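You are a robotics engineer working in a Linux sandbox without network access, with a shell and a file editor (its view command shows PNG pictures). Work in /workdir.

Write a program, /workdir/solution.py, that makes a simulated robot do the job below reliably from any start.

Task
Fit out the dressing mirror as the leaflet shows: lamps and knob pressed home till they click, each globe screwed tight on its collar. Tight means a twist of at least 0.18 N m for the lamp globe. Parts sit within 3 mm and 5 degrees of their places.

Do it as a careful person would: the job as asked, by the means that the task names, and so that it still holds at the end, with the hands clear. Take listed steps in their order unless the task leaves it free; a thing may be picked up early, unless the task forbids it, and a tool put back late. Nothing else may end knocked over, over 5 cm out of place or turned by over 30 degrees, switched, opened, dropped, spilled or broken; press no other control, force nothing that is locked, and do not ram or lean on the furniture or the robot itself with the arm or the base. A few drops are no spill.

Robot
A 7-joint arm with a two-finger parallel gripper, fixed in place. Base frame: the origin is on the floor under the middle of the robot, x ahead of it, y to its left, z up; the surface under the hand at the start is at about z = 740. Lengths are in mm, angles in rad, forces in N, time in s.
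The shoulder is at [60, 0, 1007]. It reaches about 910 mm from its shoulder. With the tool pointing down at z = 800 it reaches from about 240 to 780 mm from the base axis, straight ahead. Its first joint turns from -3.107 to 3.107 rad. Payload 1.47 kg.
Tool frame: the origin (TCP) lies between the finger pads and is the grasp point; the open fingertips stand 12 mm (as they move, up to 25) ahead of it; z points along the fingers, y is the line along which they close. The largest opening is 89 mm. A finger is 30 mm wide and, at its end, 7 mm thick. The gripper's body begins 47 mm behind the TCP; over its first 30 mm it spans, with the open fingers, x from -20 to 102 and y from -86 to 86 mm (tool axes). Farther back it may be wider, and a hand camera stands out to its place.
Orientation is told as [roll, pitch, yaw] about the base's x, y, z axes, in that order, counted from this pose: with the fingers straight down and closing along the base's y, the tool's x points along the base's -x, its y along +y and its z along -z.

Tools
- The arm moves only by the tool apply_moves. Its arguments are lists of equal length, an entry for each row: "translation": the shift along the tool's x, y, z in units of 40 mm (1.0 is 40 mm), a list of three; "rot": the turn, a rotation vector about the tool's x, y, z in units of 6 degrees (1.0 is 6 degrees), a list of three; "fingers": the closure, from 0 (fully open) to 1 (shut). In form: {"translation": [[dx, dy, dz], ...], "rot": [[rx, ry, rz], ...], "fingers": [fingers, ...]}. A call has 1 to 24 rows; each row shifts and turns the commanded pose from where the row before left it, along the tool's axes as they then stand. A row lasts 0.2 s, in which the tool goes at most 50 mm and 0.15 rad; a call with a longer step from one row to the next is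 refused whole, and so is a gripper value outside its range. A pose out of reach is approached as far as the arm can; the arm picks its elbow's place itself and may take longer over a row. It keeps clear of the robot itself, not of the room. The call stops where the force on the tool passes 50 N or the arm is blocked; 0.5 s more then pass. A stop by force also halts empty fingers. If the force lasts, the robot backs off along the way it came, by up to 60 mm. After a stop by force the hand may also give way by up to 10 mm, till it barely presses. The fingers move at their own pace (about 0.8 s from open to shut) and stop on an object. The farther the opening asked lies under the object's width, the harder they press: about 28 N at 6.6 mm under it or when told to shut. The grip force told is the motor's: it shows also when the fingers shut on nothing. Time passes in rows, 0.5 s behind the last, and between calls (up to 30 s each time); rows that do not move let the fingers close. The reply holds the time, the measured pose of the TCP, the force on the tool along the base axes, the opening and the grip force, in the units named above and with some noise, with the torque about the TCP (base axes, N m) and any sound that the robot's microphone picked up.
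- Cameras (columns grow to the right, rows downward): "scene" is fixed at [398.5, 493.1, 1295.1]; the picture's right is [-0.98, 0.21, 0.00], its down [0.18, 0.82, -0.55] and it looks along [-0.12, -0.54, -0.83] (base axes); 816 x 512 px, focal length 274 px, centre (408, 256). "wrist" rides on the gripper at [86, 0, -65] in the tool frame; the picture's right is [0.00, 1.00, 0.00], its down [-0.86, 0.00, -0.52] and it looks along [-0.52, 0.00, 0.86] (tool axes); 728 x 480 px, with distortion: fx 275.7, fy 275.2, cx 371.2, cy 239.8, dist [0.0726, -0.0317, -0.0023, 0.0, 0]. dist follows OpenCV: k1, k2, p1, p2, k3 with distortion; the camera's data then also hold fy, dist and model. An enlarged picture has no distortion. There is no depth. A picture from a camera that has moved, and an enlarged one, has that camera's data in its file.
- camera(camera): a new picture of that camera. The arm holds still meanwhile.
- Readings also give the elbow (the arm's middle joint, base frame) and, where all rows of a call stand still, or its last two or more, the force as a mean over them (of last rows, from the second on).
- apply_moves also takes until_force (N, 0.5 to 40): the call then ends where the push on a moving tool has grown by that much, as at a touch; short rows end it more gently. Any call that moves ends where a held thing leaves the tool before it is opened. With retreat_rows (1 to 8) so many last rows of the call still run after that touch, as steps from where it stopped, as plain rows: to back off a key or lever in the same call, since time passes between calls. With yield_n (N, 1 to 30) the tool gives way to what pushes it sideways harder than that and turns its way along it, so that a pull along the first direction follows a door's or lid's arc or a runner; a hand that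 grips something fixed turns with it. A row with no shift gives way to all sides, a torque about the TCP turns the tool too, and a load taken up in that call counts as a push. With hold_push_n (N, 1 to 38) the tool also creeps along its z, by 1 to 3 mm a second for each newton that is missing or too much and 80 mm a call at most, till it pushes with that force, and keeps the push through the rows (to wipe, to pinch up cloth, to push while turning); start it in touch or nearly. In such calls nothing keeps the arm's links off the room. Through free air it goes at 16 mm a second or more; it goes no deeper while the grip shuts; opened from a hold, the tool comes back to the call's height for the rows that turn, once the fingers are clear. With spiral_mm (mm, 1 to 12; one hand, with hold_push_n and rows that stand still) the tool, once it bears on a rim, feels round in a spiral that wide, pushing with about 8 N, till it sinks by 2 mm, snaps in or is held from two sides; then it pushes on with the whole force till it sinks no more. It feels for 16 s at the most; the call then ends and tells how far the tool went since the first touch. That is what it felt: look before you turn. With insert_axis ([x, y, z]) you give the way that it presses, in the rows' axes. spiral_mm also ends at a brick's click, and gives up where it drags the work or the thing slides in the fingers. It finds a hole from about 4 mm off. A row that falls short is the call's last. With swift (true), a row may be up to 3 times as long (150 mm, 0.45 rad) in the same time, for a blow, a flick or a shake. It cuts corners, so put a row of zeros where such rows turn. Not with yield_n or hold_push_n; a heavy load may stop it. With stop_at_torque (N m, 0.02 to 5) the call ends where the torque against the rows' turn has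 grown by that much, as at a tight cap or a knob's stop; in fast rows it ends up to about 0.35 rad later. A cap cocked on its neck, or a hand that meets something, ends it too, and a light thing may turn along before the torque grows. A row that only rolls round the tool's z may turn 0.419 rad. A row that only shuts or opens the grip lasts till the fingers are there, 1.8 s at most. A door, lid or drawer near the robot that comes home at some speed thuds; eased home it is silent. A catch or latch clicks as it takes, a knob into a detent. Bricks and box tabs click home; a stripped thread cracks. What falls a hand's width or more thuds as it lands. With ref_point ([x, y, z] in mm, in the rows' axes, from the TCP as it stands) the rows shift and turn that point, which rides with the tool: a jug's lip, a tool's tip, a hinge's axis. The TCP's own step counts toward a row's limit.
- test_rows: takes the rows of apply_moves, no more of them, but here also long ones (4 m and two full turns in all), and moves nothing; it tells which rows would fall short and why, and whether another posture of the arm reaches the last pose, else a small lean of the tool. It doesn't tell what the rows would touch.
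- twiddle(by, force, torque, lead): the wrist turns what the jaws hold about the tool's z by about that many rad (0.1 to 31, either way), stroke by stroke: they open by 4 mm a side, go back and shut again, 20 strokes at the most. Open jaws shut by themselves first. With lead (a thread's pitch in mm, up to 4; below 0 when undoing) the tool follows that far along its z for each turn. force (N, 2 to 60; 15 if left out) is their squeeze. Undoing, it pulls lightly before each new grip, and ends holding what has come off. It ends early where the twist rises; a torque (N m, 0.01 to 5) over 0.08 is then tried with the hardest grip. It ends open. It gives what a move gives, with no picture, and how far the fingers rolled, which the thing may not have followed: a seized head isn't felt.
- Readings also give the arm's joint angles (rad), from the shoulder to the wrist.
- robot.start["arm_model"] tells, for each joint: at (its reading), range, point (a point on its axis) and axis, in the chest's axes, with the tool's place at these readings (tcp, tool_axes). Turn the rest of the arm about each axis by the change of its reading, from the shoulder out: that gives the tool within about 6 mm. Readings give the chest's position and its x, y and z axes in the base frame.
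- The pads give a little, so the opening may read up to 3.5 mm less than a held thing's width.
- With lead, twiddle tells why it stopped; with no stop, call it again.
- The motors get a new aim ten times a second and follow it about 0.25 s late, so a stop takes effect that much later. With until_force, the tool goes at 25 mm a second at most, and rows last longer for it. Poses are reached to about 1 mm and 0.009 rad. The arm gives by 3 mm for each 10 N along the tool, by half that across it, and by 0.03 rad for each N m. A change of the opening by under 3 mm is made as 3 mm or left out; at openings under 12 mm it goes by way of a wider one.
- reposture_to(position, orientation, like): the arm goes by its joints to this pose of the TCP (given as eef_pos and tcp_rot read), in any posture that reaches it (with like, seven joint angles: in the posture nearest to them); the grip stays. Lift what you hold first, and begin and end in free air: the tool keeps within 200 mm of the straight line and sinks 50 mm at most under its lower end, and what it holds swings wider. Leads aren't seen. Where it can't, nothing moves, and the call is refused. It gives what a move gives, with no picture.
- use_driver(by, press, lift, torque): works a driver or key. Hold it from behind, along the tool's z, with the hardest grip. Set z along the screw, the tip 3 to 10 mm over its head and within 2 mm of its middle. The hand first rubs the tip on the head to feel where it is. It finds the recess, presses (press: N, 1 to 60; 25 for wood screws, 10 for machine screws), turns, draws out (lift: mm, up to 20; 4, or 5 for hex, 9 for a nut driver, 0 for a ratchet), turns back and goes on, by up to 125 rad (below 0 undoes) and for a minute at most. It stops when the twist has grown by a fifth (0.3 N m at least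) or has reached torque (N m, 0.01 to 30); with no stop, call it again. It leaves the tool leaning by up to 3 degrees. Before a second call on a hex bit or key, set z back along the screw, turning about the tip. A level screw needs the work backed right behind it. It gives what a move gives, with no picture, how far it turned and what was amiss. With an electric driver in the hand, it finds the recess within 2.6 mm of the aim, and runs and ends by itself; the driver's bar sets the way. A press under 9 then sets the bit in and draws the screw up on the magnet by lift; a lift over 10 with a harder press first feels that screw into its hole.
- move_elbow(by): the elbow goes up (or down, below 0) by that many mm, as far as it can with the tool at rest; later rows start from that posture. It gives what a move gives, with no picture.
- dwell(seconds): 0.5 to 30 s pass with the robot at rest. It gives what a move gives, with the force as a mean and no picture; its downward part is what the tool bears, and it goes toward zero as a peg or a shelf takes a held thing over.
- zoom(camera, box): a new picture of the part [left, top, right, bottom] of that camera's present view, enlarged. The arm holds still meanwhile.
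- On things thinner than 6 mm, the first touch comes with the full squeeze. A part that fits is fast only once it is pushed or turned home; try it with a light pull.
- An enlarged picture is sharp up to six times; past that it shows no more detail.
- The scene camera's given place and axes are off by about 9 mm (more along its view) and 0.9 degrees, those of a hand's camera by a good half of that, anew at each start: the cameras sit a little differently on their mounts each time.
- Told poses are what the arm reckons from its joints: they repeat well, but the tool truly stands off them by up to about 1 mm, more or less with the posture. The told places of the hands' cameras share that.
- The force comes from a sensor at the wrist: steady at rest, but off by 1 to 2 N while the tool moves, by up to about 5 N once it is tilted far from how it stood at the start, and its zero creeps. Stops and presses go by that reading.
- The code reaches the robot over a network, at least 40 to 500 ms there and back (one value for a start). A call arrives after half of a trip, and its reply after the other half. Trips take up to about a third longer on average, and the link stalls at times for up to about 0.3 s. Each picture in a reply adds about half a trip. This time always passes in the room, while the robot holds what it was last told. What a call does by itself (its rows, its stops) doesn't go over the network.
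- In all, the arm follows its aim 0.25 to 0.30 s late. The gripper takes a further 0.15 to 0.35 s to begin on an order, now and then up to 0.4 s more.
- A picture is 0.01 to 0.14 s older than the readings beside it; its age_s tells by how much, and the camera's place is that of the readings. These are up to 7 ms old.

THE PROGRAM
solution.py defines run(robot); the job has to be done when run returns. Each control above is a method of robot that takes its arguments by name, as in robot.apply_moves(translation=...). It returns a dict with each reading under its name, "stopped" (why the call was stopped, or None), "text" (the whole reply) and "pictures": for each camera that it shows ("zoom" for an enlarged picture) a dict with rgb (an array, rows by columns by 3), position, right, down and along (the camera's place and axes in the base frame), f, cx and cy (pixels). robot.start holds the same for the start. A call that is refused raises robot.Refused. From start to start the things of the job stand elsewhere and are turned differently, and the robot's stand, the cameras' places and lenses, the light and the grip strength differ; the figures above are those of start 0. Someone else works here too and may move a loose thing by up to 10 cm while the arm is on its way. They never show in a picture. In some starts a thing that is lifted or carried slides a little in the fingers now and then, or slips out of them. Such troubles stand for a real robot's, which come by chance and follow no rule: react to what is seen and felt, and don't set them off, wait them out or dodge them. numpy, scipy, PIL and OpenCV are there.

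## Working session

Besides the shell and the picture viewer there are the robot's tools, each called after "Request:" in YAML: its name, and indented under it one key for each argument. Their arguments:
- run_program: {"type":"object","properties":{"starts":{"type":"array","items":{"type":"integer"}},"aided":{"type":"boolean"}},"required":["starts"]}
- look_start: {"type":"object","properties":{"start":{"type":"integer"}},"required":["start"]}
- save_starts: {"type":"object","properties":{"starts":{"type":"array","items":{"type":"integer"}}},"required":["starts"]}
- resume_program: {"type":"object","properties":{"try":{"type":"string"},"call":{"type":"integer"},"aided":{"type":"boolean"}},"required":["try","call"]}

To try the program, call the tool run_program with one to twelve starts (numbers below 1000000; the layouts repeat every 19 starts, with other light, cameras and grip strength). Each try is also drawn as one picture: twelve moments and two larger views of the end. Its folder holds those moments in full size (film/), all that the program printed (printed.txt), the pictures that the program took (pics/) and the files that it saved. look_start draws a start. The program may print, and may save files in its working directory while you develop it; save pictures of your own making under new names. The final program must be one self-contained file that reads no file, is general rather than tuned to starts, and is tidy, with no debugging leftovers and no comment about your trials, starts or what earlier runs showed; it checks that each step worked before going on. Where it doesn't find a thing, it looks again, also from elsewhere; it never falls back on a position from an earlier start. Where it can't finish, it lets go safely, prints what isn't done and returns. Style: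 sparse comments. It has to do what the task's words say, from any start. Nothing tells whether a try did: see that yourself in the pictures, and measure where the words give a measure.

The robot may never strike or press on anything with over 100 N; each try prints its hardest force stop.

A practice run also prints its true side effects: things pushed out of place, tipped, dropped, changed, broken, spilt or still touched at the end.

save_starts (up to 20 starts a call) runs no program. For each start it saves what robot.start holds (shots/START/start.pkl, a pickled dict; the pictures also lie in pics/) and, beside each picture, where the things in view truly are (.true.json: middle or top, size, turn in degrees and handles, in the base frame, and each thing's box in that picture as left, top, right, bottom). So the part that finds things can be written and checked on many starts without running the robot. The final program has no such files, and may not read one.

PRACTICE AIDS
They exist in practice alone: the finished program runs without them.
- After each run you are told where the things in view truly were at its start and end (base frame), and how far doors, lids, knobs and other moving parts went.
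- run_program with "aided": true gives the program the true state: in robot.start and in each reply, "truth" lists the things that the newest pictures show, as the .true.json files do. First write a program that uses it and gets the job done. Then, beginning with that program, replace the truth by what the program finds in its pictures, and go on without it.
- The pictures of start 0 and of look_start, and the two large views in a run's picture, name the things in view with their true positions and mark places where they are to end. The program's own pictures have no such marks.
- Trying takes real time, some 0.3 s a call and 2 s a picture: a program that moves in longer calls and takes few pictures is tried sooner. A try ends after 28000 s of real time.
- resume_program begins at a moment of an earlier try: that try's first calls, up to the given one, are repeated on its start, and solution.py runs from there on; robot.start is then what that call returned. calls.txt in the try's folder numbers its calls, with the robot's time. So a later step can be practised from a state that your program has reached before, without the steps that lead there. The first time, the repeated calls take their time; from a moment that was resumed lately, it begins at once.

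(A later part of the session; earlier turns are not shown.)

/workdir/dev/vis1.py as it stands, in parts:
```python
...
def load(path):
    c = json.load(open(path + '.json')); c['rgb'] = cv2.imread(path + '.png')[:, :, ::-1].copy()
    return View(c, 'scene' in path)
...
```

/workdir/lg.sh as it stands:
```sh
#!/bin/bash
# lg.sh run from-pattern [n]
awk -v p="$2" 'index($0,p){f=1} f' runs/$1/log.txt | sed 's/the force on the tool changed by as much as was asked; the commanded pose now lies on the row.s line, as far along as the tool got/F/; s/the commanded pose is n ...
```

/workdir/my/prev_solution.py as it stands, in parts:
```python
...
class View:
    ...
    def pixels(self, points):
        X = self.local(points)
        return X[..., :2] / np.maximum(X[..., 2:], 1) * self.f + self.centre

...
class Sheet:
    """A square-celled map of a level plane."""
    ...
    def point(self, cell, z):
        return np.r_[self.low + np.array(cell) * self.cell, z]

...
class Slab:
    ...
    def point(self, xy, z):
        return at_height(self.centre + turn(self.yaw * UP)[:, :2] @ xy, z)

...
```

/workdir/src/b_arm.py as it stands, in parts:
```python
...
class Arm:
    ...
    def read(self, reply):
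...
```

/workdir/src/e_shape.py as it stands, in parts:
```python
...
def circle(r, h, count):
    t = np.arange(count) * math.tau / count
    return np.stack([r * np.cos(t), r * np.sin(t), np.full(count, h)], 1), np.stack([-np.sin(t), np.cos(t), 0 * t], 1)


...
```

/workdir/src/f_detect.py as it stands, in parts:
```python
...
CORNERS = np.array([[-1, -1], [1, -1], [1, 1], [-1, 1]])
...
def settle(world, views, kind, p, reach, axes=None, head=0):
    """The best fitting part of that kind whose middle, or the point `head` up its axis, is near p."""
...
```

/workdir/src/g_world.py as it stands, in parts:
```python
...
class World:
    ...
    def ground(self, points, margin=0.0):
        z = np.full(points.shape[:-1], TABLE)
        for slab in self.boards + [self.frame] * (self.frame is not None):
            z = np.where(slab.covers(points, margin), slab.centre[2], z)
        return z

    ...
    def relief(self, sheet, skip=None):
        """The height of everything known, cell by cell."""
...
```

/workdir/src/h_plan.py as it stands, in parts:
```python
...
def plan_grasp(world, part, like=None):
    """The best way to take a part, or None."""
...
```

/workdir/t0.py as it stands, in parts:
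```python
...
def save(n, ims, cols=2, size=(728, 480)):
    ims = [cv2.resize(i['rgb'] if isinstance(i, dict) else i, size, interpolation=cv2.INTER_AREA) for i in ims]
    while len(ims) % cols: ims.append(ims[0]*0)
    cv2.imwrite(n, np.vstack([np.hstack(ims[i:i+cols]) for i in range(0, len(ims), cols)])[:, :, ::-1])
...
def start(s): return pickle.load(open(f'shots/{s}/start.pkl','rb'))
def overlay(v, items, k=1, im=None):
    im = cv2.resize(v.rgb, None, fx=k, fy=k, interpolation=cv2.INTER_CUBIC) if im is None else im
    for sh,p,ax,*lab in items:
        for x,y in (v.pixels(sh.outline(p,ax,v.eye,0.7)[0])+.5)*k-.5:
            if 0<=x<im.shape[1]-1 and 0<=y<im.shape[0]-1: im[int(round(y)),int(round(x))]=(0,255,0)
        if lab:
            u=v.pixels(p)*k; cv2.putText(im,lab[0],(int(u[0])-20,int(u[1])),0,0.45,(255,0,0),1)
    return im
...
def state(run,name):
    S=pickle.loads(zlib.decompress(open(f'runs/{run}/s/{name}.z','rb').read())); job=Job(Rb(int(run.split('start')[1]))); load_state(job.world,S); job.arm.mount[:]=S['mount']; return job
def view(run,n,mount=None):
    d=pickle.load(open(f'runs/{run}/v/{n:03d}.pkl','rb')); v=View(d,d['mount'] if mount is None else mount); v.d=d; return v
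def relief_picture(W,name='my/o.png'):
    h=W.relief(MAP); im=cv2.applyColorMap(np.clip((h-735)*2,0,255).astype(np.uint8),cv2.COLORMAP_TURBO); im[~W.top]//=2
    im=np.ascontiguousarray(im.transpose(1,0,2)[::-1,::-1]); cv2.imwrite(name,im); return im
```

```bash
cd /workdir; ./sm.sh 038_start14 038_start15 038_start17 038_start18 | cut -c1-260; cut -c1-900 runs/038_start17/log.txt | head -20; ./lg.sh 038_start18 frame 3 1200;  ./lg.sh 038_start18 '===== collar 5' 20 200
```

```text
##### 038_start14

54s #17 collar0: g(t0 c2 p0) s.59 ins18/18 i1.18@-1
119s #21 collar1: g(t1 c2 p1) s.54 ins19/18 i1.14@-1
155s #25 collar2: g(t0 c3 p0) s.57 ins18/18 i1.04@-1
187s #29 collar3: g(t14 c3 p24) s.53 ins12/12 i1.29@0
217s #33 collar4: g(t19 c5 p9) s.49 ins16/16 i1.01@-2
249s #37 collar5: g(t0 c2 p0) s.61 ins18/18 i0.74@-1
279s #41 warm0: g(t90 c14 p0) lay g(t90 c4 p-25) s.63 ins8/8 i1.80@2 P22
356s #48 warm1: g(t89 c15 p-0) lay g(t90 c5 p-25) s.63 ins7/7 i1.66@2 P22
434s #55 warm2: g(t90 c15 p-12) lay g(t90 c4 p-25) s.57 ins7/7 i1.64@0 P25
514s #62 warm3: g(t90 c16 p12) lay* g(t90 c4 p-25) s.60 ins7/7 i1.68@0 P22
591s #69 daylight4: g(t90 c10 p-35) s.55 ins11/12 i1.51@2 P21
642s #73 daylight5: g(t90 c16 p25) lay g(t90 c4 p-25) s.65 ins7/7 i1.73@0 P19
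713s #80 globe0: g(t2 c0 p0) s.60 ins4/10* tw17.45 tw1.501 i0.93@-1
829s #84 globe1: g(t1 c0 p0) s.57 ins4/10* tw17.62 tw1.1 i0.89@-2
953s #88 globe2: g(t0 c0 p0) s.57 ins4/10* tw18.32 tw0.541 i1.04@-1
1074s #92 globe3: g(t1 c0 p0) s.62 ins4/10* tw19.00 i0.91@0
1182s #96 globe4: g(t0 c0 p0) s.54 ins4/10* tw8.36 tw10.45 i0.85@0
1335s #100 globe5: g(t1 c0 p0) s.63 ins4/10* tw17.27 tw1.484 i0.94@0
1450s #104 knob6: g(t0 c1 p0) s.43 ins11/11 i1.07@0 P23
1497 #108 end real 1882
##### 038_start15

65s #17 collar0: g(t1 c2 p1) s.56 ins19/18 i1.15@-1
135s #21 collar1: g(t1 c3 p1) s.53 ins18/18 i1.24@-1
179s #25 collar2: g(t1 c2 p1) s.55 ins18/18 i1.20@-1
218s #29 collar3: g(t1 c2 p1) s.61 ins18/18 i1.15@-1
256s #33 collar4: g(t0 c3 p-0) s.59 ins18/18 i1.02@-1
294s #37 collar5: g(t1 c2 p1) s.54 ins18/18 i0.98@-1
329s #41 warm0: g(t0 c2 p-12) s.54 ins2/12* WB12 i1.36@1 P24
392s #45 warm1: g(t91 c15 p-0) lay g(t90 c4 p-25) s.60 ins7/7 i1.68@1 P33
488s #52 warm2: g(t89 c15 p25) lay g(t90 c5 p-25) s.54 ins7/7 i1.77@1 P29
585s #59 warm3: g(t89 c16 p38) lay g(t90 c5 p-25) s.55 ins8/8 i1.73@1 P22
677s #66 daylight4: g(t89 c15 p0) lay g(t90 c4 p-25) s.59 ins8/8 i1.66@1 P26
770s #73 daylight5: g(t89 c16 p-25) lay g(t90 c4 p-25) s.61 ins8/7 i1.66@0 P21
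864s #80 globe0: g(t1 c0 p0) s.64 ins4/10* tw9.285 tw9.512 i0.81@1
1027s #84 globe1: g(t1 c0 p0) s.65 ins4/10* tw8.378 !!#87 the globe is not home!! frame g(t1 c0 p0) tw10.29 i0.97@-2
1226s #93 globe2: g(t1 c0 p0) s.67 ins4/10* tw18.5 tw0.436 i0.97@-1
1354s #97 globe3: g(t2 c0 p0) s.65 ins4/10* tw18.67 tw3.176 i1.00@-3
1499s #101 globe4: g(t1 c0 p0) s.66 ins4/10* tw17.45 tw1.553 i1.03@0
1629s #105 globe5: g(t1 c0 p0) s.68 ins4/10* tw18.32 tw0.506 i1.06@0
1761s #109 knob6: g(t0 c2 p-0) s.43(1.4) ins11/11 i1.11@0 P29
1822 #113 end real 2262
##### 038_start17

80s #23 collar0: frame !!#35 there is no room to take the collar!! !!#36 there is no room to take the collar!! !!#37 there is no room to take the collar!! !!#38 there is no room to take the collar!! !!#39 there is no room to take the collar!! frame frame frame
274 #69 end real 422
##### 038_start18

53s #17 collar0: g(t1 c2 p1) s.49 ins17/18 i1.16@-1
121s #21 collar1: g(t0 c2 p0) s.55 ins18/18 i1.21@-1
155s #25 collar2: g(t1 c2 p1) s.50 ins18/18 i1.25@-1
192s #29 collar3: g(t14 c7 p-1) s.58 ins18/18 i1.07@-2
227s #33 collar4: g(t13 c8 p-1) s.49 ins19/18 i1.20@-1
262s #37 collar5: !!#38 there is no room to take the collar!! !!#39 there is no room to take the collar!! !!#40 there is no room to take the collar!! !!#41 there is no room to take the collar!! !!#42 there is no room to take the collar!! frame frame frame gone
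436 #76 end real 766
  39 #13 frame [397.1 412.  768. ] 45.79 [-1.4  6.4 -8.3 -0.4  1.8  1.6 -1. ] 28 [0.3 0.5 0.8]
  56 #17 frame [397.1 412.  768. ] 45.81 [-0.1  6.3 -8.4 -0.5  1.   1.4 -0.9] 33 [0.3 0.6 0.7]
  80 #23 ===== collar 0 real 101
  90 #25 frame [397.4 412.2 768. ] 45.79 [-0.1  6.3 -8.4 -0.5  1.   1.4 -0.9] 11 [0.4 0.7 0.8]
 116 #34 stock + collar(289,570,750 t20 0.86) -
 143 #35 TROUBLE there is no room to take the collar
 143 #35   at [265.2 505.6 892.2] 88.80 None 
 148 #36 TROUBLE there is no room to take the collar
 148 #36   at [263.8 506.  892.2] 88.80 None 
 152 #37 TROUBLE there is no room to take the collar
 152 #37   at [263.9 506.  892.3] 88.80 None 
 155 #38 TROUBLE there is no room to take the collar
 155 #38   at [263.9 506.  892.3] 88.80 None 
 159 #39 TROUBLE there is no room to take the collar
 159 #39   at [263.9 506.  892.3] 88.80 None 
 165 #41 frame [397.4 412.  768. ] 45.81 [-0.1  6.3 -8.4 -0.5  1.   1.4 -0.9] 11 [0.4 0.5 0.6]
 211 #52 frame [397.3 412.2 768. ] 45.79 [-0.1  6.3 -8.4 -0.5  1.   1.4 -0.9] 11 [0.3 0.5 0.7]
 246 #59 frame [397.4 411.9 768. ] 45.80 [-0.1  6.3 -8.4 -0.5  1.   1.4 -0.9] 11 [0.3 0.5 0.6]
 274 #69 end real 422
  37 #13 frame [409.8 385.7 768. ] -49.10 [-3.9  5.2 -4.3  0.6 -0.2 -2.  -0.6] 32 [0.2 0.2 0.5]
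  53 #17 frame [409.8 385.7 768. ] -49.10 [-3.8  5.  -4.3  0.5 -0.2 -2.  -0.6] 37 [0.2 0.3 0.5]
  53 #17 stock + warm(196,714,753 t112 1.34) warm(345,582,755 t90 1.21) globe(617,164,773 t0 1.21) warm(135,662,748 t89 1.13) collar(98,469,748 t13 1.12) collar(46,523,748 t14 1.10) warm(280,525,755 t90 1.09) globe(724,136,773 t1 1.08) daylight(194,607,756 t90 1.03) daylight(314,661,748 t89 1.03) collar(115,613,752 t0 0.97) collar(159,523,752 t0 0.96) collar(232,499,753 t4 0.94) globe(656,68,773 t0 0.92) collar(157,422,750 t17 0.91) globe(488,87,765 t3 0.87) globe(620,252,773 t0 0.81) globe(552,24,773 t0 0.74) knob(438,137,749 t0 0.86) -
 262 #37 ===== collar 5 real 392
 269 #38 TROUBLE there is no room to take the collar
 269 #38   at [194.9 363.3 892.1] 49.10 None 
 275 #39 TROUBLE there is no room to take the collar
 275 #39   at [195.  363.4 892. ] 49.10 None 
 283 #40 TROUBLE there is no room to take the collar
 283 #40   at [ 98.5 385.8 891.7] 49.10 None 
 288 #41 TROUBLE there is no room to take the collar
 288 #41   at [ 98.7 385.8 891.7] 49.10 None 
 295 #42 TROUBLE there is no room to take the collar
 295 #42   at [194.3 362.9 892.1] 49.10 None 
 304 #44 frame [410.  385.4 768. ] -49.09 [-3.8  5.  -4.3  0.5 -0.2 -2.  -0.6] 8 [0.1 0.2 0.3]
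 363 #56 frame [410.  385.1 768. ] -49.12 [-3.8  5.  -4.3  0.5 -0.2 -2.  -0.6] 8 [0.1 0.2 0.5]
 379 #63 stock + globe(270,368,805 t7 0.94) globe(322,303,797 t18 0.74) -
 413 #65 frame [409.8 385.5 768. ] -49.09 [-3.8  5.  -4.3  0.5 -0.2 -2.  -0.6] 8 [0.2 0.2 0.5]
 436 #76 gone globe [620.4 252.7 773.5] 0.53
 436 #76 gone globe [270.  368.  805.8] 0.35
 436 #76 gone globe [322.1 303.3 797.2] 0.25
 436 #76 stock + globe(620,252,773 t0 0.89) -
 436 #76 end real 766
```

```bash
cd /workdir; grep twiddle runs/038_start15/log.txt | cut -c1-330 | head -5; cat > t9.py <<'E'
exec(open('t0.py').read())
ims=[]
for run in sys.argv[1:]:
    job=state(run,'collar0'); W=job.world; print(W.white,[(b.centre,b.half) for b in W.boards])
    ims+=[relief_picture(W)[:,:,::-1], view(run,7).rgb]
save('my/o.png',ims,2,(720,520))
E
python3 t9.py 038_start17 038_start18
```

```text
 962 #83 twiddle [-0.5 -0.  17.8] 68.20 {'stopped': None, 'fingers rolled': 9.285, 'strokes': 9} 
1024 #83 twiddle [-1.1 -0.1 14.8] 67.50 {'stopped': 'the twist at the wrist rose to the torque asked for', 'fingers rolled': 9.512, 'strokes': 6} 
1119 #87 twiddle [ 0.   0.7 17.7] 46.00 {'stopped': 'the arm has no room for the strokes', 'fingers rolled': 8.378, 'strokes': 10} 
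1223 #92 twiddle [-0.3 -0.2 11.7] 67.50 {'stopped': 'the twist at the wrist rose to the torque asked for', 'fingers rolled': 10.297, 'strokes': 6} 
1328 #96 twiddle [-0.5  1.6 16. ] 69.00 {'stopped': None, 'fingers rolled': 18.5, 'strokes': 7} 
[ 0.02  0.   -0.07] []
[ 0.05  0.   -0.04] [(array([192.87, 556.47, 748.  ]), (np.float64(137.22499099097686), np.float64(101.24635756993389))), (array([620.99, 142.21, 748.  ]), (np.float64(124.16030560272878), np.float64(99.06871185900313)))]
```

View /workdir/my/o.png

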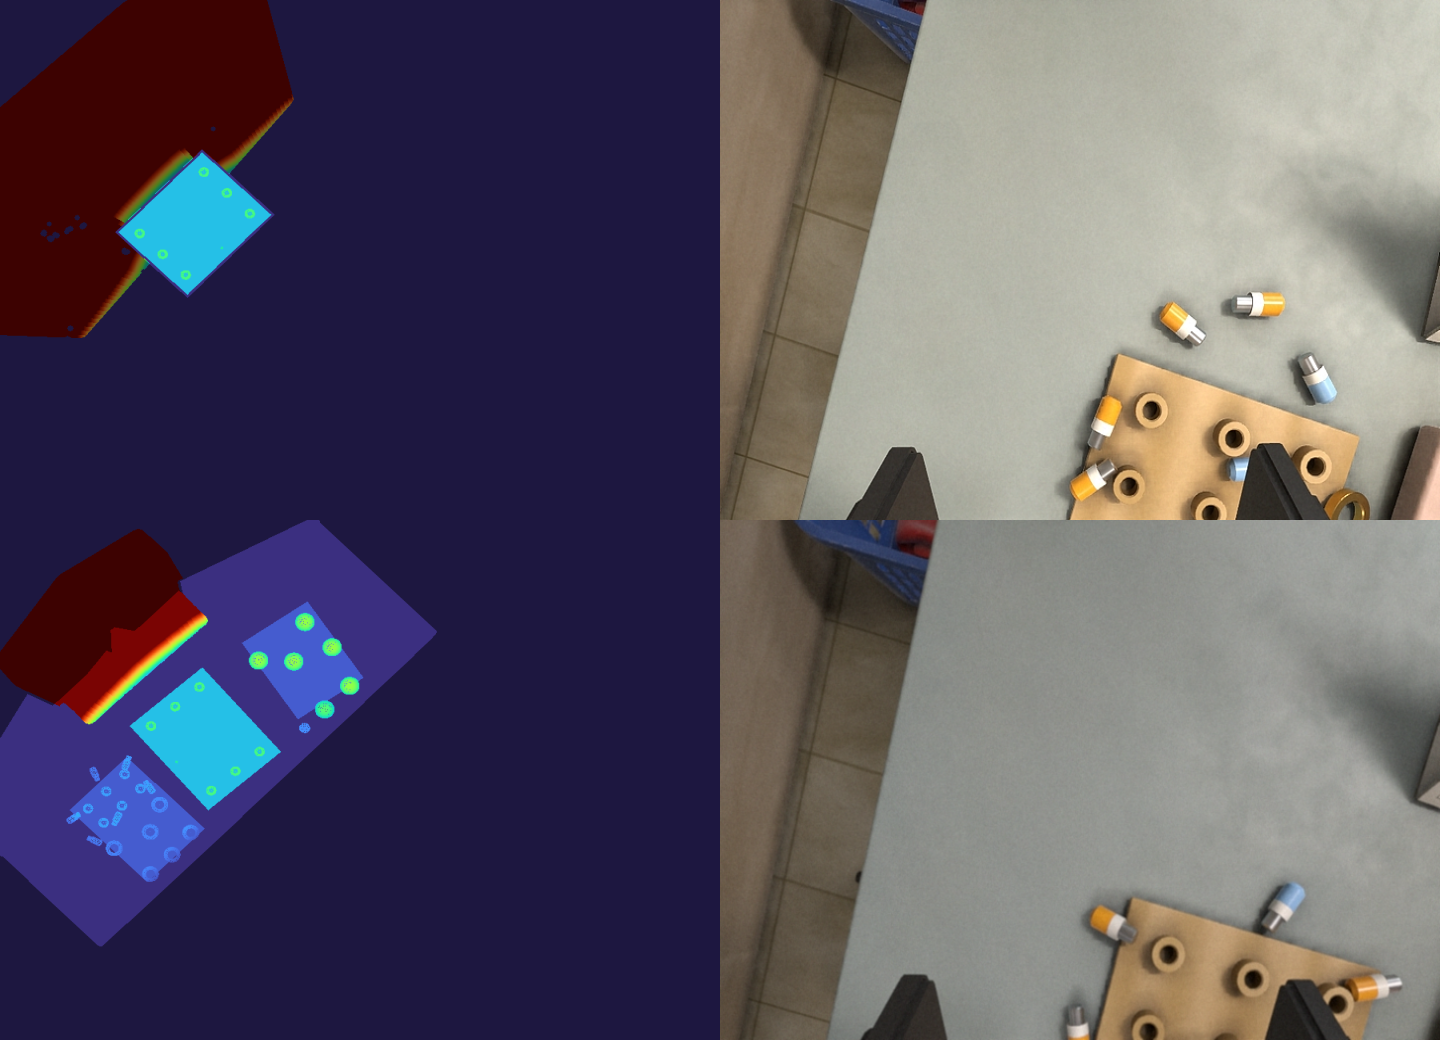

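Request:
save_starts:
  starts: [1000,1001,1002,1003,1004,1005,1006,1007,1008,1009,1010,1011,1012,1013,1014,1015,1016,1017,1018,1019]

```text
shots/1000: start.pkl, pics/000_scene.true.json, pics/000_wrist.true.json
shots/1001: start.pkl, pics/000_scene.true.json, pics/000_wrist.true.json
shots/1002: start.pkl, pics/000_scene.true.json, pics/000_wrist.true.json
shots/1003: start.pkl, pics/000_scene.true.json, pics/000_wrist.true.json
shots/1004: start.pkl, pics/000_scene.true.json, pics/000_wrist.true.json
shots/1005: start.pkl, pics/000_scene.true.json, pics/000_wrist.true.json
shots/1006: start.pkl, pics/000_scene.true.json, pics/000_wrist.true.json
shots/1007: start.pkl, pics/000_scene.true.json, pics/000_wrist.true.json
shots/1008: start.pkl, pics/000_scene.true.json, pics/000_wrist.true.json
shots/1009: start.pkl, pics/000_scene.true.json, pics/000_wrist.true.json
shots/1010: start.pkl, pics/000_scene.true.json, pics/000_wrist.true.json
shots/1011: start.pkl, pics/000_scene.true.json, pics/000_wrist.true.json
shots/1012: start.pkl, pics/000_scene.true.json, pics/000_wrist.true.json
shots/1013: start.pkl, pics/000_scene.true.json, pics/000_wrist.true.json
shots/1014: start.pkl, pics/000_scene.true.json, pics/000_wrist.true.json
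shots/1015: start.pkl, pics/000_scene.true.json, pics/000_wrist.true.json
shots/1016: start.pkl, pics/000_scene.true.json, pics/000_wrist.true.json
shots/1017: start.pkl, pics/000_scene.true.json, pics/000_wrist.true.json
shots/1018: start.pkl, pics/000_scene.true.json, pics/000_wrist.true.json
shots/1019: start.pkl, pics/000_scene.true.json, pics/000_wrist.true.json
```

Request:
save_starts:
  starts: [1020,1021,1022,1023,1024,1025,1026,1027,1028,1029,1030,1031,1032,1033,1034,1035,1036,1037,1038,1039]

```text
shots/1020: start.pkl, pics/000_scene.true.json, pics/000_wrist.true.json
shots/1021: start.pkl, pics/000_scene.true.json, pics/000_wrist.true.json
shots/1022: start.pkl, pics/000_scene.true.json, pics/000_wrist.true.json
shots/1023: start.pkl, pics/000_scene.true.json, pics/000_wrist.true.json
shots/1024: start.pkl, pics/000_scene.true.json, pics/000_wrist.true.json
shots/1025: start.pkl, pics/000_scene.true.json, pics/000_wrist.true.json
shots/1026: start.pkl, pics/000_scene.true.json, pics/000_wrist.true.json
shots/1027: start.pkl, pics/000_scene.true.json, pics/000_wrist.true.json
shots/1028: start.pkl, pics/000_scene.true.json, pics/000_wrist.true.json
shots/1029: start.pkl, pics/000_scene.true.json, pics/000_wrist.true.json
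shots/1030: start.pkl, pics/000_scene.true.json, pics/000_wrist.true.json
shots/1031: start.pkl, pics/000_scene.true.json, pics/000_wrist.true.json
shots/1032: start.pkl, pics/000_scene.true.json, pics/000_wrist.true.json
shots/1033: start.pkl, pics/000_scene.true.json, pics/000_wrist.true.json
shots/1034: start.pkl, pics/000_scene.true.json, pics/000_wrist.true.json
shots/1035: start.pkl, pics/000_scene.true.json, pics/000_wrist.true.json
shots/1036: start.pkl, pics/000_scene.true.json, pics/000_wrist.true.json
shots/1037: start.pkl, pics/000_scene.true.json, pics/000_wrist.true.json
shots/1038: start.pkl, pics/000_scene.true.json, pics/000_wrist.true.json
shots/1039: start.pkl, pics/000_scene.true.json, pics/000_wrist.true.json
```

```bash
cd /workdir; cat > t9.py <<'E'
exec(open('t0.py').read())
job=state('038_start18','collar5'); W=job.world
x=[x for x in W.parts if x.kind=='collar'][0]; print(x, plan_grasp(W,x))
print(W.boards[0], W.ground(x.p+circle(20,0,12)[0]))
v=view('038_start18',38); y=settle(W,[v],'collar',x.p,5,[x.axis]); print(y,y.bottom,plan_grasp(W,y)); print([t for t in v.d['truth'] if 'collar' in t['name'] and t['centre'][2]<760])
sheet=Sheet(x.p-60,x.p+60,0.25); h=W.relief(sheet); im=cv2.applyColorMap(np.clip((h-735)*8,0,255).astype(np.uint8),cv2.COLORMAP_TURBO)
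b=W.boards[0]; o=overlay(v,[(y.shape,y.p,y.axis)])
cv2.polylines(o,[v.pixels(np.array([b.point(c*b.half,748) for c in CORNERS])).astype(np.int32)],True,(255,0,0))
save('my/o.png',[o,im[::-1,:,::-1]],2)
E
python3 t9.py
```

```text
Part(kind='collar', p=array([157.83, 422.3 , 749.71]), axis=array([-0.19, -0.24,  0.95]), score=np.float64(1.0432039265519422), failed=()) Grasp(cost=np.float64(10.857872925013956), p=array([161.69, 427.07, 774.81]), R=array([[ 0.63,  0.78,  0.07],
       [ 0.77, -0.63,  0.08],
       [ 0.1 , -0.  , -0.99]]), width=np.float64(39.69264004204564), opening=np.float64(49.69264004204564))
Slab(centre=array([192.87, 556.47, 748.  ]), yaw=np.float64(0.7856019521272603), half=(np.float64(137.22499099097686), np.float64(101.24635756993389))) [748. 748. 748. 748. 748. 748. 748. 740. 740. 748. 748. 748.]
Part(kind='collar', p=array([157.81, 422.26, 749.36]), axis=array([-0.23, -0.23,  0.95]), score=np.float64(1.052062223612788), failed=()) 739.085050807948 None
[{'name': 'lamp collar', 'centre': [159.0, 422.0, 750.0], 'size': [40.0, 38.0, 8.0], 'yaw': 120.0, 'tilt': 18, 'foot_top_z': [739.0, 761.0]}]
```

View /workdir/my/o.png

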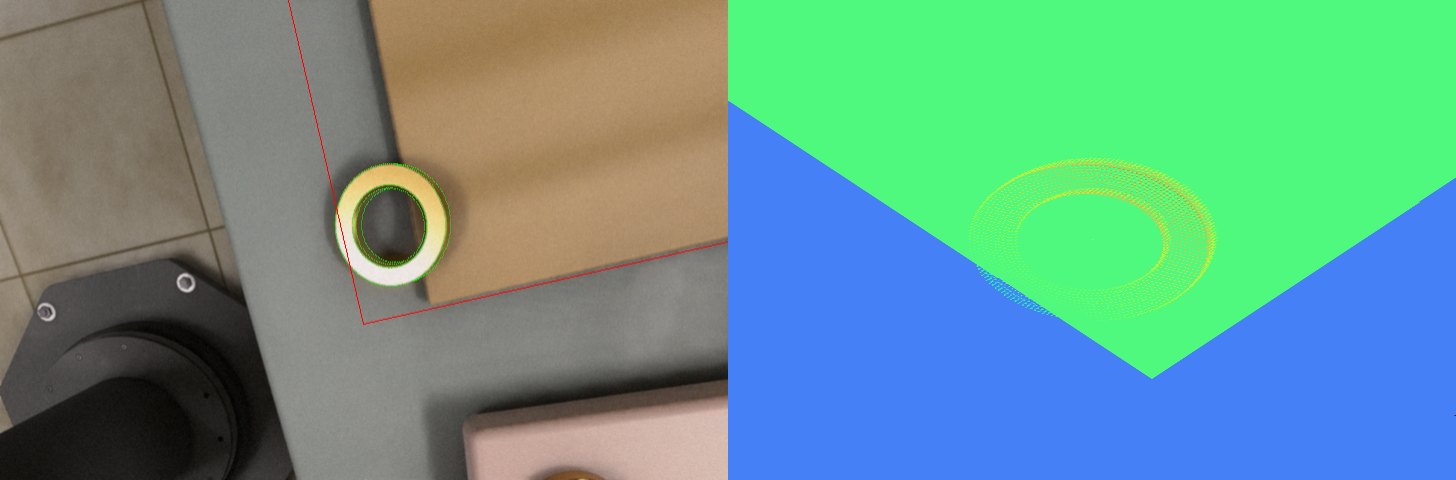

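```bash
cd /workdir; cat > t9.py <<'E'
exec(open('t0.py').read())
ims=[]
for s in range(1000,1040):
    ims.append(start(s)['pictures']['wrist']['rgb'])
save('my/o.png',ims,8,(200,132))
print(json.load(open('shots/1000/pics/000_wrist.true.json')) if 0 else '')
E
python3 t9.py; ls runs/*/v -d
```

```text
runs/021_start0/v
runs/025_start0/v
runs/025_start2/v
runs/026_start0/v
runs/026_start5/v
runs/029_start1/v
runs/029_start3/v
runs/029_start4/v
runs/029_start6/v
runs/032_start4/v
runs/035_start10/v
runs/035_start11/v
runs/035_start7/v
runs/035_start8/v
runs/038_start14/v
runs/038_start15/v
runs/038_start17/v
runs/038_start18/v
```

View /workdir/my/o.png

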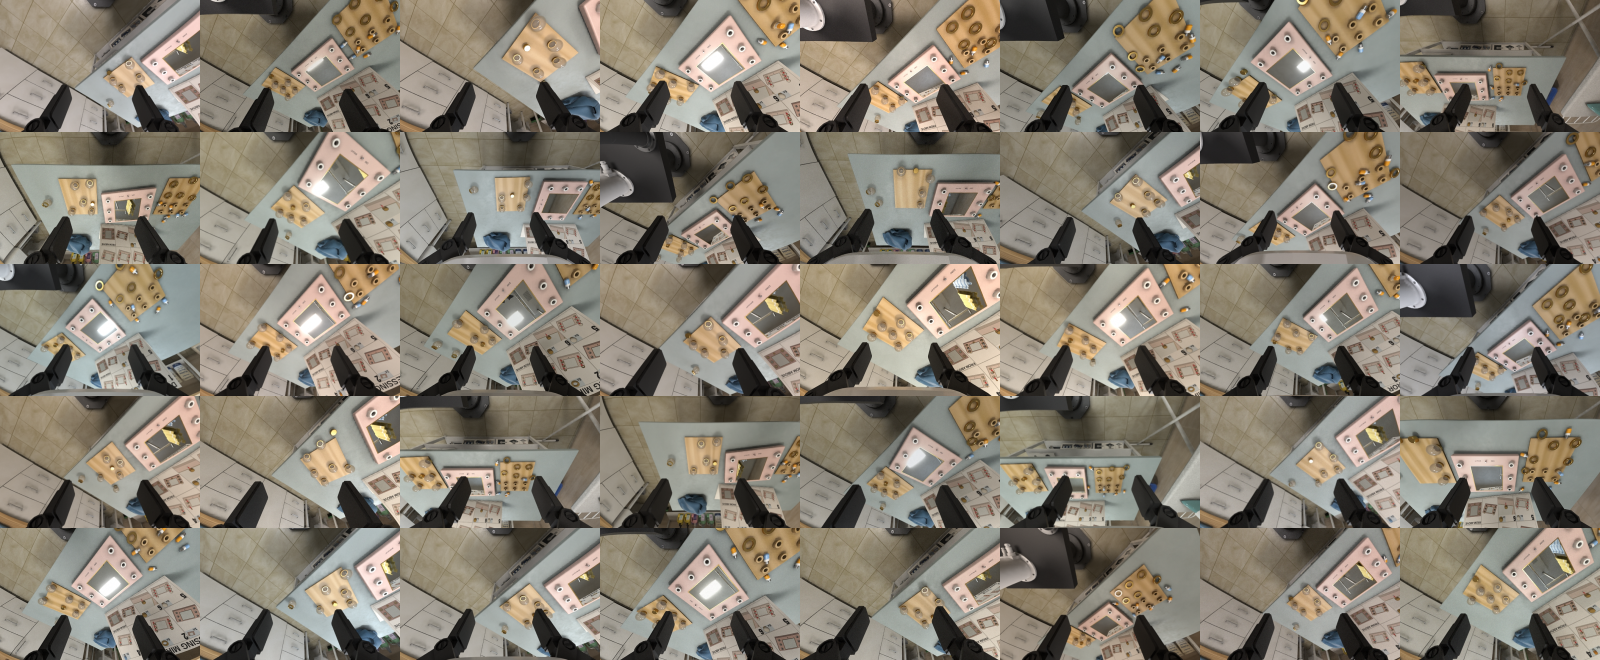

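```bash
cd /workdir && wc -l src/* && cat src/a_base.py src/b_arm.py src/c_view.py
```

```text
   70 src/a_base.py
  160 src/b_arm.py
  102 src/c_view.py
   74 src/d_frame.py
  157 src/e_shape.py
  145 src/f_detect.py
  148 src/g_world.py
  256 src/h_plan.py
  510 src/i_job.py
 1622 total
"""Fits out the dressing mirror: collars, warm lamps, daylight lamps, globes, knob."""
import copy
import math
from dataclasses import dataclass

import cv2
import numpy as np
from scipy.ndimage import minimum_filter1d
from scipy.optimize import least_squares
from scipy.spatial.transform import Rotation

UP = np.array([0.0, 0.0, 1.0])
DEG = math.pi / 180
TABLE, BOARD, DECK, RIM = 740.0, 748.0, 768.0, 786.0


class Setback(Exception):
    """A step went wrong in a way that another attempt may mend."""


def norm(v):
    return np.linalg.norm(v, axis=-1)


def unit(v):
    v = np.asarray(v, float)
    return v / (norm(v)[..., None] + 1e-12)


def turn(v):
    return cv2.Rodrigues(np.asarray(v, float))[0]


def rotvec(R):
    return Rotation.from_matrix(R).as_rotvec()


def flat(angle):
    return np.array([math.cos(angle), math.sin(angle), 0.0])


def heading(v):
    return math.atan2(v[1], v[0])


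def wrap(angle):
    return (angle + math.pi) % math.tau - math.pi


def tilt(axis):
    return math.acos(np.clip(axis[2], -1, 1))


def leaning(angle, toward):
    return math.cos(angle) * UP + math.sin(angle) * flat(toward)


def basis(axis):
    x = unit(np.cross([0.31, 0.9, 0.3], axis))
    return np.stack([x, np.cross(axis, x), axis], 1)


def grid(*axes):
    return np.stack(np.meshgrid(*axes, indexing="ij"), -1).reshape(-1, len(axes)).astype(float)


def at_height(p, z):
    return np.array([p[0], p[1], z])


# ---------------------------------------------------------------- arm

DOWN = np.diag([-1.0, 1.0, -1.0])
SHOULDER = np.array([60.0, 0.0, 1007.0])
LIMITS = np.array([[-3.05, 3.05], [-2.02, 2.05], [-3.05, 3.05], [-0.05, 3.155],
                   [-3.05, 3.05], [-1.655, 3.1], [-3.05, 3.05]])
WIDEST = 88.9


def bearing(p):
    return heading(p - SHOULDER)


def radius(p):
    return norm((p - SHOULDER)[..., :2])


def hand(side, pitch=0.0):
    """Tool axes with the camera toward the heading `side`, raised by `pitch`."""
    return turn([0, 0, side + math.pi]) @ DOWN @ turn([0, pitch, 0])


def tip(opening):
    """How far the fingertips stand ahead of the TCP."""
    return math.sqrt(55 ** 2 - (opening / 2 - 9) ** 2) - 30.04


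def postures(p, R):
    """Elbow-up joint solutions for a tool pose, sampled over the last joint, best first."""
    q7 = np.tile(np.arange(-2.9, 2.91, 0.04), 2)
    branch = np.repeat([1, -1], len(q7) // 2)
    c7, s7, z = np.cos(q7)[:, None], np.sin(q7)[:, None], R[:, 2]
    axis6 = -s7 * R[:, 0] - c7 * R[:, 1]
    wrist = p + 76 * (s7 * R[:, 1] - c7 * R[:, 0]) - 247 * z - SHOULDER
    bend = (norm(wrist) ** 2 - 297.67 ** 2 - 351.16 ** 2) / (2 * 297.67 * 351.16)
    wrist = unit(wrist)
    q4 = 0.3998 + np.arccos(np.clip(bend, -1, 1))
    lift = np.arctan2(52.5 + 351.16 * np.sin(q4 - 0.2225), 293 + 351.16 * np.cos(q4 - 0.2225))
    along = (wrist * axis6).sum(1)
    across = axis6 - along[:, None] * wrist
    c = -along / np.tan(q4 - lift) / (norm(across) + 1e-9)
    s = branch * np.sqrt(np.maximum(1 - c * c, 0))
    sag = c[:, None] * unit(across) + s[:, None] * np.cross(wrist, unit(across))
    cl, sl, c4, s4 = (f(a)[:, None] for a in (lift, q4) for f in (np.cos, np.sin))
    x3, y3, z3 = sl * wrist + cl * sag, np.cross(wrist, sag), cl * wrist - sl * sag
    x4, forearm = c4 * x3 - s4 * z3, s4 * x3 + c4 * z3
    q5 = np.arctan2(-(axis6 * x4).sum(1), (axis6 * y3).sum(1))
    q6 = np.arctan2(np.cross(axis6, forearm) @ z, forearm @ z)
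    Q = np.vstack([np.stack([np.arctan2(k * z3[:, 1], k * z3[:, 0]), k * np.arccos(np.clip(z3[:, 2], -1, 1)),
                             np.arctan2(k * y3[:, 2], -k * x3[:, 2]), q4, q5, q6, q7], 1) for k in (1, -1)])
    swivel = np.tile(np.arccos(np.clip(-sag[:, 2] / norm(wrist[:, :2]), -1, 1)), 2)
    room = np.minimum(Q - LIMITS[:, 0], LIMITS[:, 1] - Q).min(1)
    cost = (2 * swivel ** 2 + 0.3 * Q[:, 2] ** 2 + 0.15 * Q[:, 4] ** 2 + 30 * np.maximum(0.6 - Q[:, 5], 0) ** 2
            + 20 * np.maximum(0.4 - room, 0) ** 2 + 14 * np.maximum(np.abs(Q[:, 3] - 1.7) - 0.75, 0) ** 2
            + 20 * np.maximum(-0.15 - Q[:, 1], 0) ** 2)
    ok = np.tile((np.abs(bend) < 1) & (np.abs(c) < 1), 2)
    ok &= (room > 0.12) & (swivel < 0.9) & (np.abs(Q[:, 2]) < 1.9) & (np.abs(Q[:, 3] - 1.75) < 1.15) & (Q[:, 5] > 0.15)
    order = np.argsort(cost[ok])
    return Q[ok][order], cost[ok][order]


class Arm:
    def __init__(self, robot):
        self.robot = robot
        start, model = robot.start, robot.start["arm_model"]
        axes, origin = np.array(start["chest axes"]).T, np.array(start["chest position"])
        self.rest = np.array(model["at"])
        self.pivots = np.array(model["point"]) @ axes.T + origin
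        self.hinges = unit(np.array(model["axis"]) @ axes.T)
        self.tool = axes @ model["tcp"] + origin, turn(rotvec(axes @ np.array(model["tool_axes"]).T))
        self.mount = np.zeros(7)
        self.closure = 0.0
        self.sounds = ""
        self.read(start)
        self.aim = self.p, self.R

    def read(self, reply):
        self.p = np.array(reply["eef_pos"], float) - self.mount[6] * UP
        self.R = Rotation.from_euler("xyz", reply["tcp_rot"]).as_matrix() @ DOWN
        self.q = np.array(reply["joint angles"])
        self.force = np.array(reply["wrist_force"], float)
        self.width, self.stopped = reply["width"], reply.get("stopped")
        self.last = reply  #DEBUG
        self.sounds += str(reply.get("heard") or "")
        return reply

    def forward(self, q):
        """Tool place, tool axes and the Jacobian (turns weighted as 100 mm per rad)."""
        R, t, pivots, hinges = np.eye(3), np.zeros(3), np.empty((7, 3)), np.empty((7, 3))
        for i in range(7):
            pivots[i], hinges[i] = R @ self.pivots[i] + t, R @ self.hinges[i]
            R = R @ turn(self.hinges[i] * (q[i] - self.rest[i]))
            t = pivots[i] - R @ self.pivots[i]
        p = R @ self.tool[0] + t
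        return p, R @ self.tool[1], np.vstack([np.cross(hinges, p - pivots).T, 100 * hinges.T])

    def move(self, p, R=None, opening=None, step=40.0, wobble=0.0, **options):
        """Moves the commanded pose along a line, or a helix round it; tells whether it was stopped on the way."""
        p0, R0 = self.aim
        R = R0 if R is None else R
        if opening is not None:
            self.closure = float(np.clip(1 - opening / WIDEST, 0, 1))
        spin = rotvec(R0.T @ R)
        n = max(1, math.ceil(norm(p - p0) / step), math.ceil(norm(spin) / 0.13))
        path = np.linspace(p0, p, n + 1)
        path[1:-1] += wobble * np.array([flat(0.8 * i) for i in range(n + 1)])[1:-1]
        shifts = [(shift @ R0 @ turn(spin * i / n) / 40).tolist() for i, shift in enumerate(np.diff(path, axis=0))]
        for i in range(0, n, 24):
            rows = shifts[i:i + 24]
            reply = self.read(self.robot.apply_moves(translation=rows, rot=[(spin / n / (6 * DEG)).tolist()] * len(rows),
                                                     fingers=[self.closure] * len(rows), **options))
            if reply["stopped"]:
                self.aim = self.p, self.R
                return True
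        self.aim = (p, R) if options or norm(self.p - p) < 5 else (self.p, self.R)
        return False

    def grip(self, opening):
        self.move(self.aim[0], opening=opening)

    def route(self, start, end, clear, stride, depth=0):
        """Postures to pass through so that the tool keeps near the straight line and `clear` holds."""
        shares = np.linspace(0, 1, 13)[:, None]
        poses = [self.forward(q)[:2] for q in start + shares * (end - start)]
        path = np.array([p for p, _ in poses])
        line = path[0] + shares * (path[-1] - path[0])
        free = all(clear(p, R) for p, R in poses[1:-1])
        straight = path[:, 2].min() > line[:, 2].min() - 25 and norm(path - line).max() < 130
        if depth > 2 or (free and straight and np.abs(end - start).max() < stride):
            return [end]
        q = (start + end) / 2
        q[1] -= 0.0 if free else 0.1
        return self.route(start, q, clear, stride, depth + 1) + self.route(q, end, clear, stride, depth + 1)

    def jump(self, p, R, q):
        angles = Rotation.from_matrix(R @ DOWN).as_euler("xyz")
        told = p + self.mount[6] * UP
        reply = self.read(self.robot.reposture_to(position=told.tolist(), orientation=angles.tolist(), like=q.tolist()))
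        if reply["stopped"]:
            self.aim = self.p, self.R
            raise Setback("the arm was stopped on its way")
        self.aim = p, R

    def fly(self, p, R, clear):
        """Goes by the joints to a pose in free air."""
        Q, cost = postures(p, R)
        for stride in (2.8, 1.2, 1.2, 0.8) if len(Q) else ():
            q = Q[np.argmin(cost + 0.03 * ((Q - self.q) ** 2).sum(1))]
            try:
                for via in self.route(self.q, q, clear, stride)[:-1]:
                    self.jump(*self.forward(via)[:2], via)
                return self.jump(p, R, q)
            except self.robot.Refused as refusal:
                note('REFUSED', stride, self.q, q, self.route(self.q, q, clear, stride))  #DEBUG
                if stride < 2:
                    cost = cost + 2 * (norm(Q - q) < 0.4)
                    self.move(at_height(SHOULDER, max(self.p[2], 960)) + 480 * flat(bearing(self.p)))
        raise Setback("the arm finds no way there")


# ---------------------------------------------------------------- pictures

CAMERA = np.array([86.0, 0.0, -65.0])
CAMERA_AXES = np.array([[0, 1, 0], [-0.8567, 0, -0.5157], [-0.5157, 0, 0.8567]]).T
PICTURE, FOCAL = np.array([728.0, 480.0]), 276.0
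SIGHT = 13 * DEG


def viewpoint(target, distance, side, lean):
    """Tool pose that shows `target` above the fingers, along a ray that leans toward `side`."""
    R = hand(side, lean + SIGHT)
    return target + distance * leaning(-lean, side) - R @ CAMERA, R


def sample(image, u):
    flat_u = u.reshape(-1, 2).astype(np.float32)
    count = len(flat_u)
    rows = np.vstack([flat_u, np.zeros((-count % 1024 or 1024, 2), np.float32)]).reshape(-1, 1024, 2)
    values = cv2.remap(image, rows, None, cv2.INTER_LINEAR, borderMode=cv2.BORDER_REPLICATE)
    return values.reshape(-1, *image.shape[2:])[:count].reshape(u.shape[:-1] + image.shape[2:])


def blur(image, sigma):
    return cv2.GaussianBlur(image, (0, 0), sigma)


class View:
    """A pinhole picture; `mount` corrects the camera's told place, its axes and the arm's told height."""

    def __init__(self, picture, mount=np.zeros(7)):
        self.rgb, self.mount = picture["rgb"], mount
        self.size = np.array(self.rgb.shape[1::-1])
        self.place = np.array(picture["position"], float)
        self.axes = turn(rotvec(np.array([picture["right"], picture["down"], picture["along"]], float).T))
        self.f, self.centre = picture["f"], np.array([picture["cx"], picture["cy"]]) - 0.5
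        self.log = blur(np.log(self.rgb.astype(np.float32) + 25), 0.7)
        self.blind = np.zeros(self.rgb.shape[:2], np.uint8)
        self.fields = {}

    @property
    def eye(self):
        return self.place + self.axes @ self.mount[:3] - self.mount[6] * UP

    def local(self, points):
        return (points - self.eye) @ (self.axes @ turn(self.mount[3:6] / 200))

    def pixels(self, points):
        X = self.local(points)
        return X[..., :2] / np.maximum(X[..., 2:], 1) * self.f + self.centre

    def scale(self, p):
        return self.f / max(self.local(p)[2], 1)

    def inside(self, u, margin=3):
        return ((u > margin) & (u < self.size - 1 - margin)).all(-1) & (sample(self.blind, u) == 0)

    def field(self, shrink=1):
        """Sharp edges as doubled-angle unit vectors, whatever their contrast."""
        if shrink not in self.fields:
            image = cv2.resize(self.log, None, fx=1 / shrink, fy=1 / shrink, interpolation=cv2.INTER_AREA)
            gx, gy = cv2.Scharr(image, -1, 1, 0, scale=1 / 32), cv2.Scharr(image, -1, 0, 1, scale=1 / 32)
            xx, yy, xy = (blur((a * b).mean(2), 0.5) for a, b in ((gx, gx), (gy, gy), (gx, gy)))
            sharp = np.maximum((gx * (gx - blur(gx, 2)) + gy * (gy - blur(gy, 2))).mean(2), 0)
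            floor = 6 * np.median(sharp) + 0.003 ** 2 + 0.25 * cv2.dilate(sharp, np.ones((5, 5)))
            share = 1.25 * sharp / (sharp + floor) / (xx + yy + 1e-9)
            self.fields[shrink] = np.dstack([xx - yy, 2 * xy]) * share[..., None]
        return self.fields[shrink]

    def ground(self, u, z):
        """Where the rays through pixels meet the height z."""
        u = (np.asarray(u, float) - self.centre) / self.f
        rays = np.concatenate([u, np.ones_like(u[..., :1])], -1) @ (self.axes @ turn(self.mount[3:6] / 200)).T
        return self.eye + rays * (z - self.eye[2]) / np.minimum(rays[..., 2:], -0.05)


class Sheet:
    """A square-celled map of a level plane."""

    def __init__(self, low, high, cell):
        self.low, self.cell = np.array(low[:2], float), cell
        self.shape = tuple(np.ceil((np.array(high[:2]) - self.low) / cell).astype(int)[::-1])

    def cells(self, points):
        return (points[..., :2] - self.low) / self.cell

    def index(self, points):
        cells = np.clip(self.cells(points) + 0.5, 0, np.array(self.shape[::-1]) - 1).astype(int)
        return cells[..., 1], cells[..., 0]

    def point(self, cell, z):
        return np.r_[self.low + np.array(cell) * self.cell, z]

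    def points(self, z):
        rows, columns = np.indices(self.shape)
        return np.dstack([self.low[0] + columns * self.cell, self.low[1] + rows * self.cell, np.full(self.shape, z)])

    def unfold(self, view, z):
        """The picture laid onto the plane at height z, and where it covers it."""
        u = view.pixels(self.points(z))
        return sample(view.log, u), view.inside(u)
```

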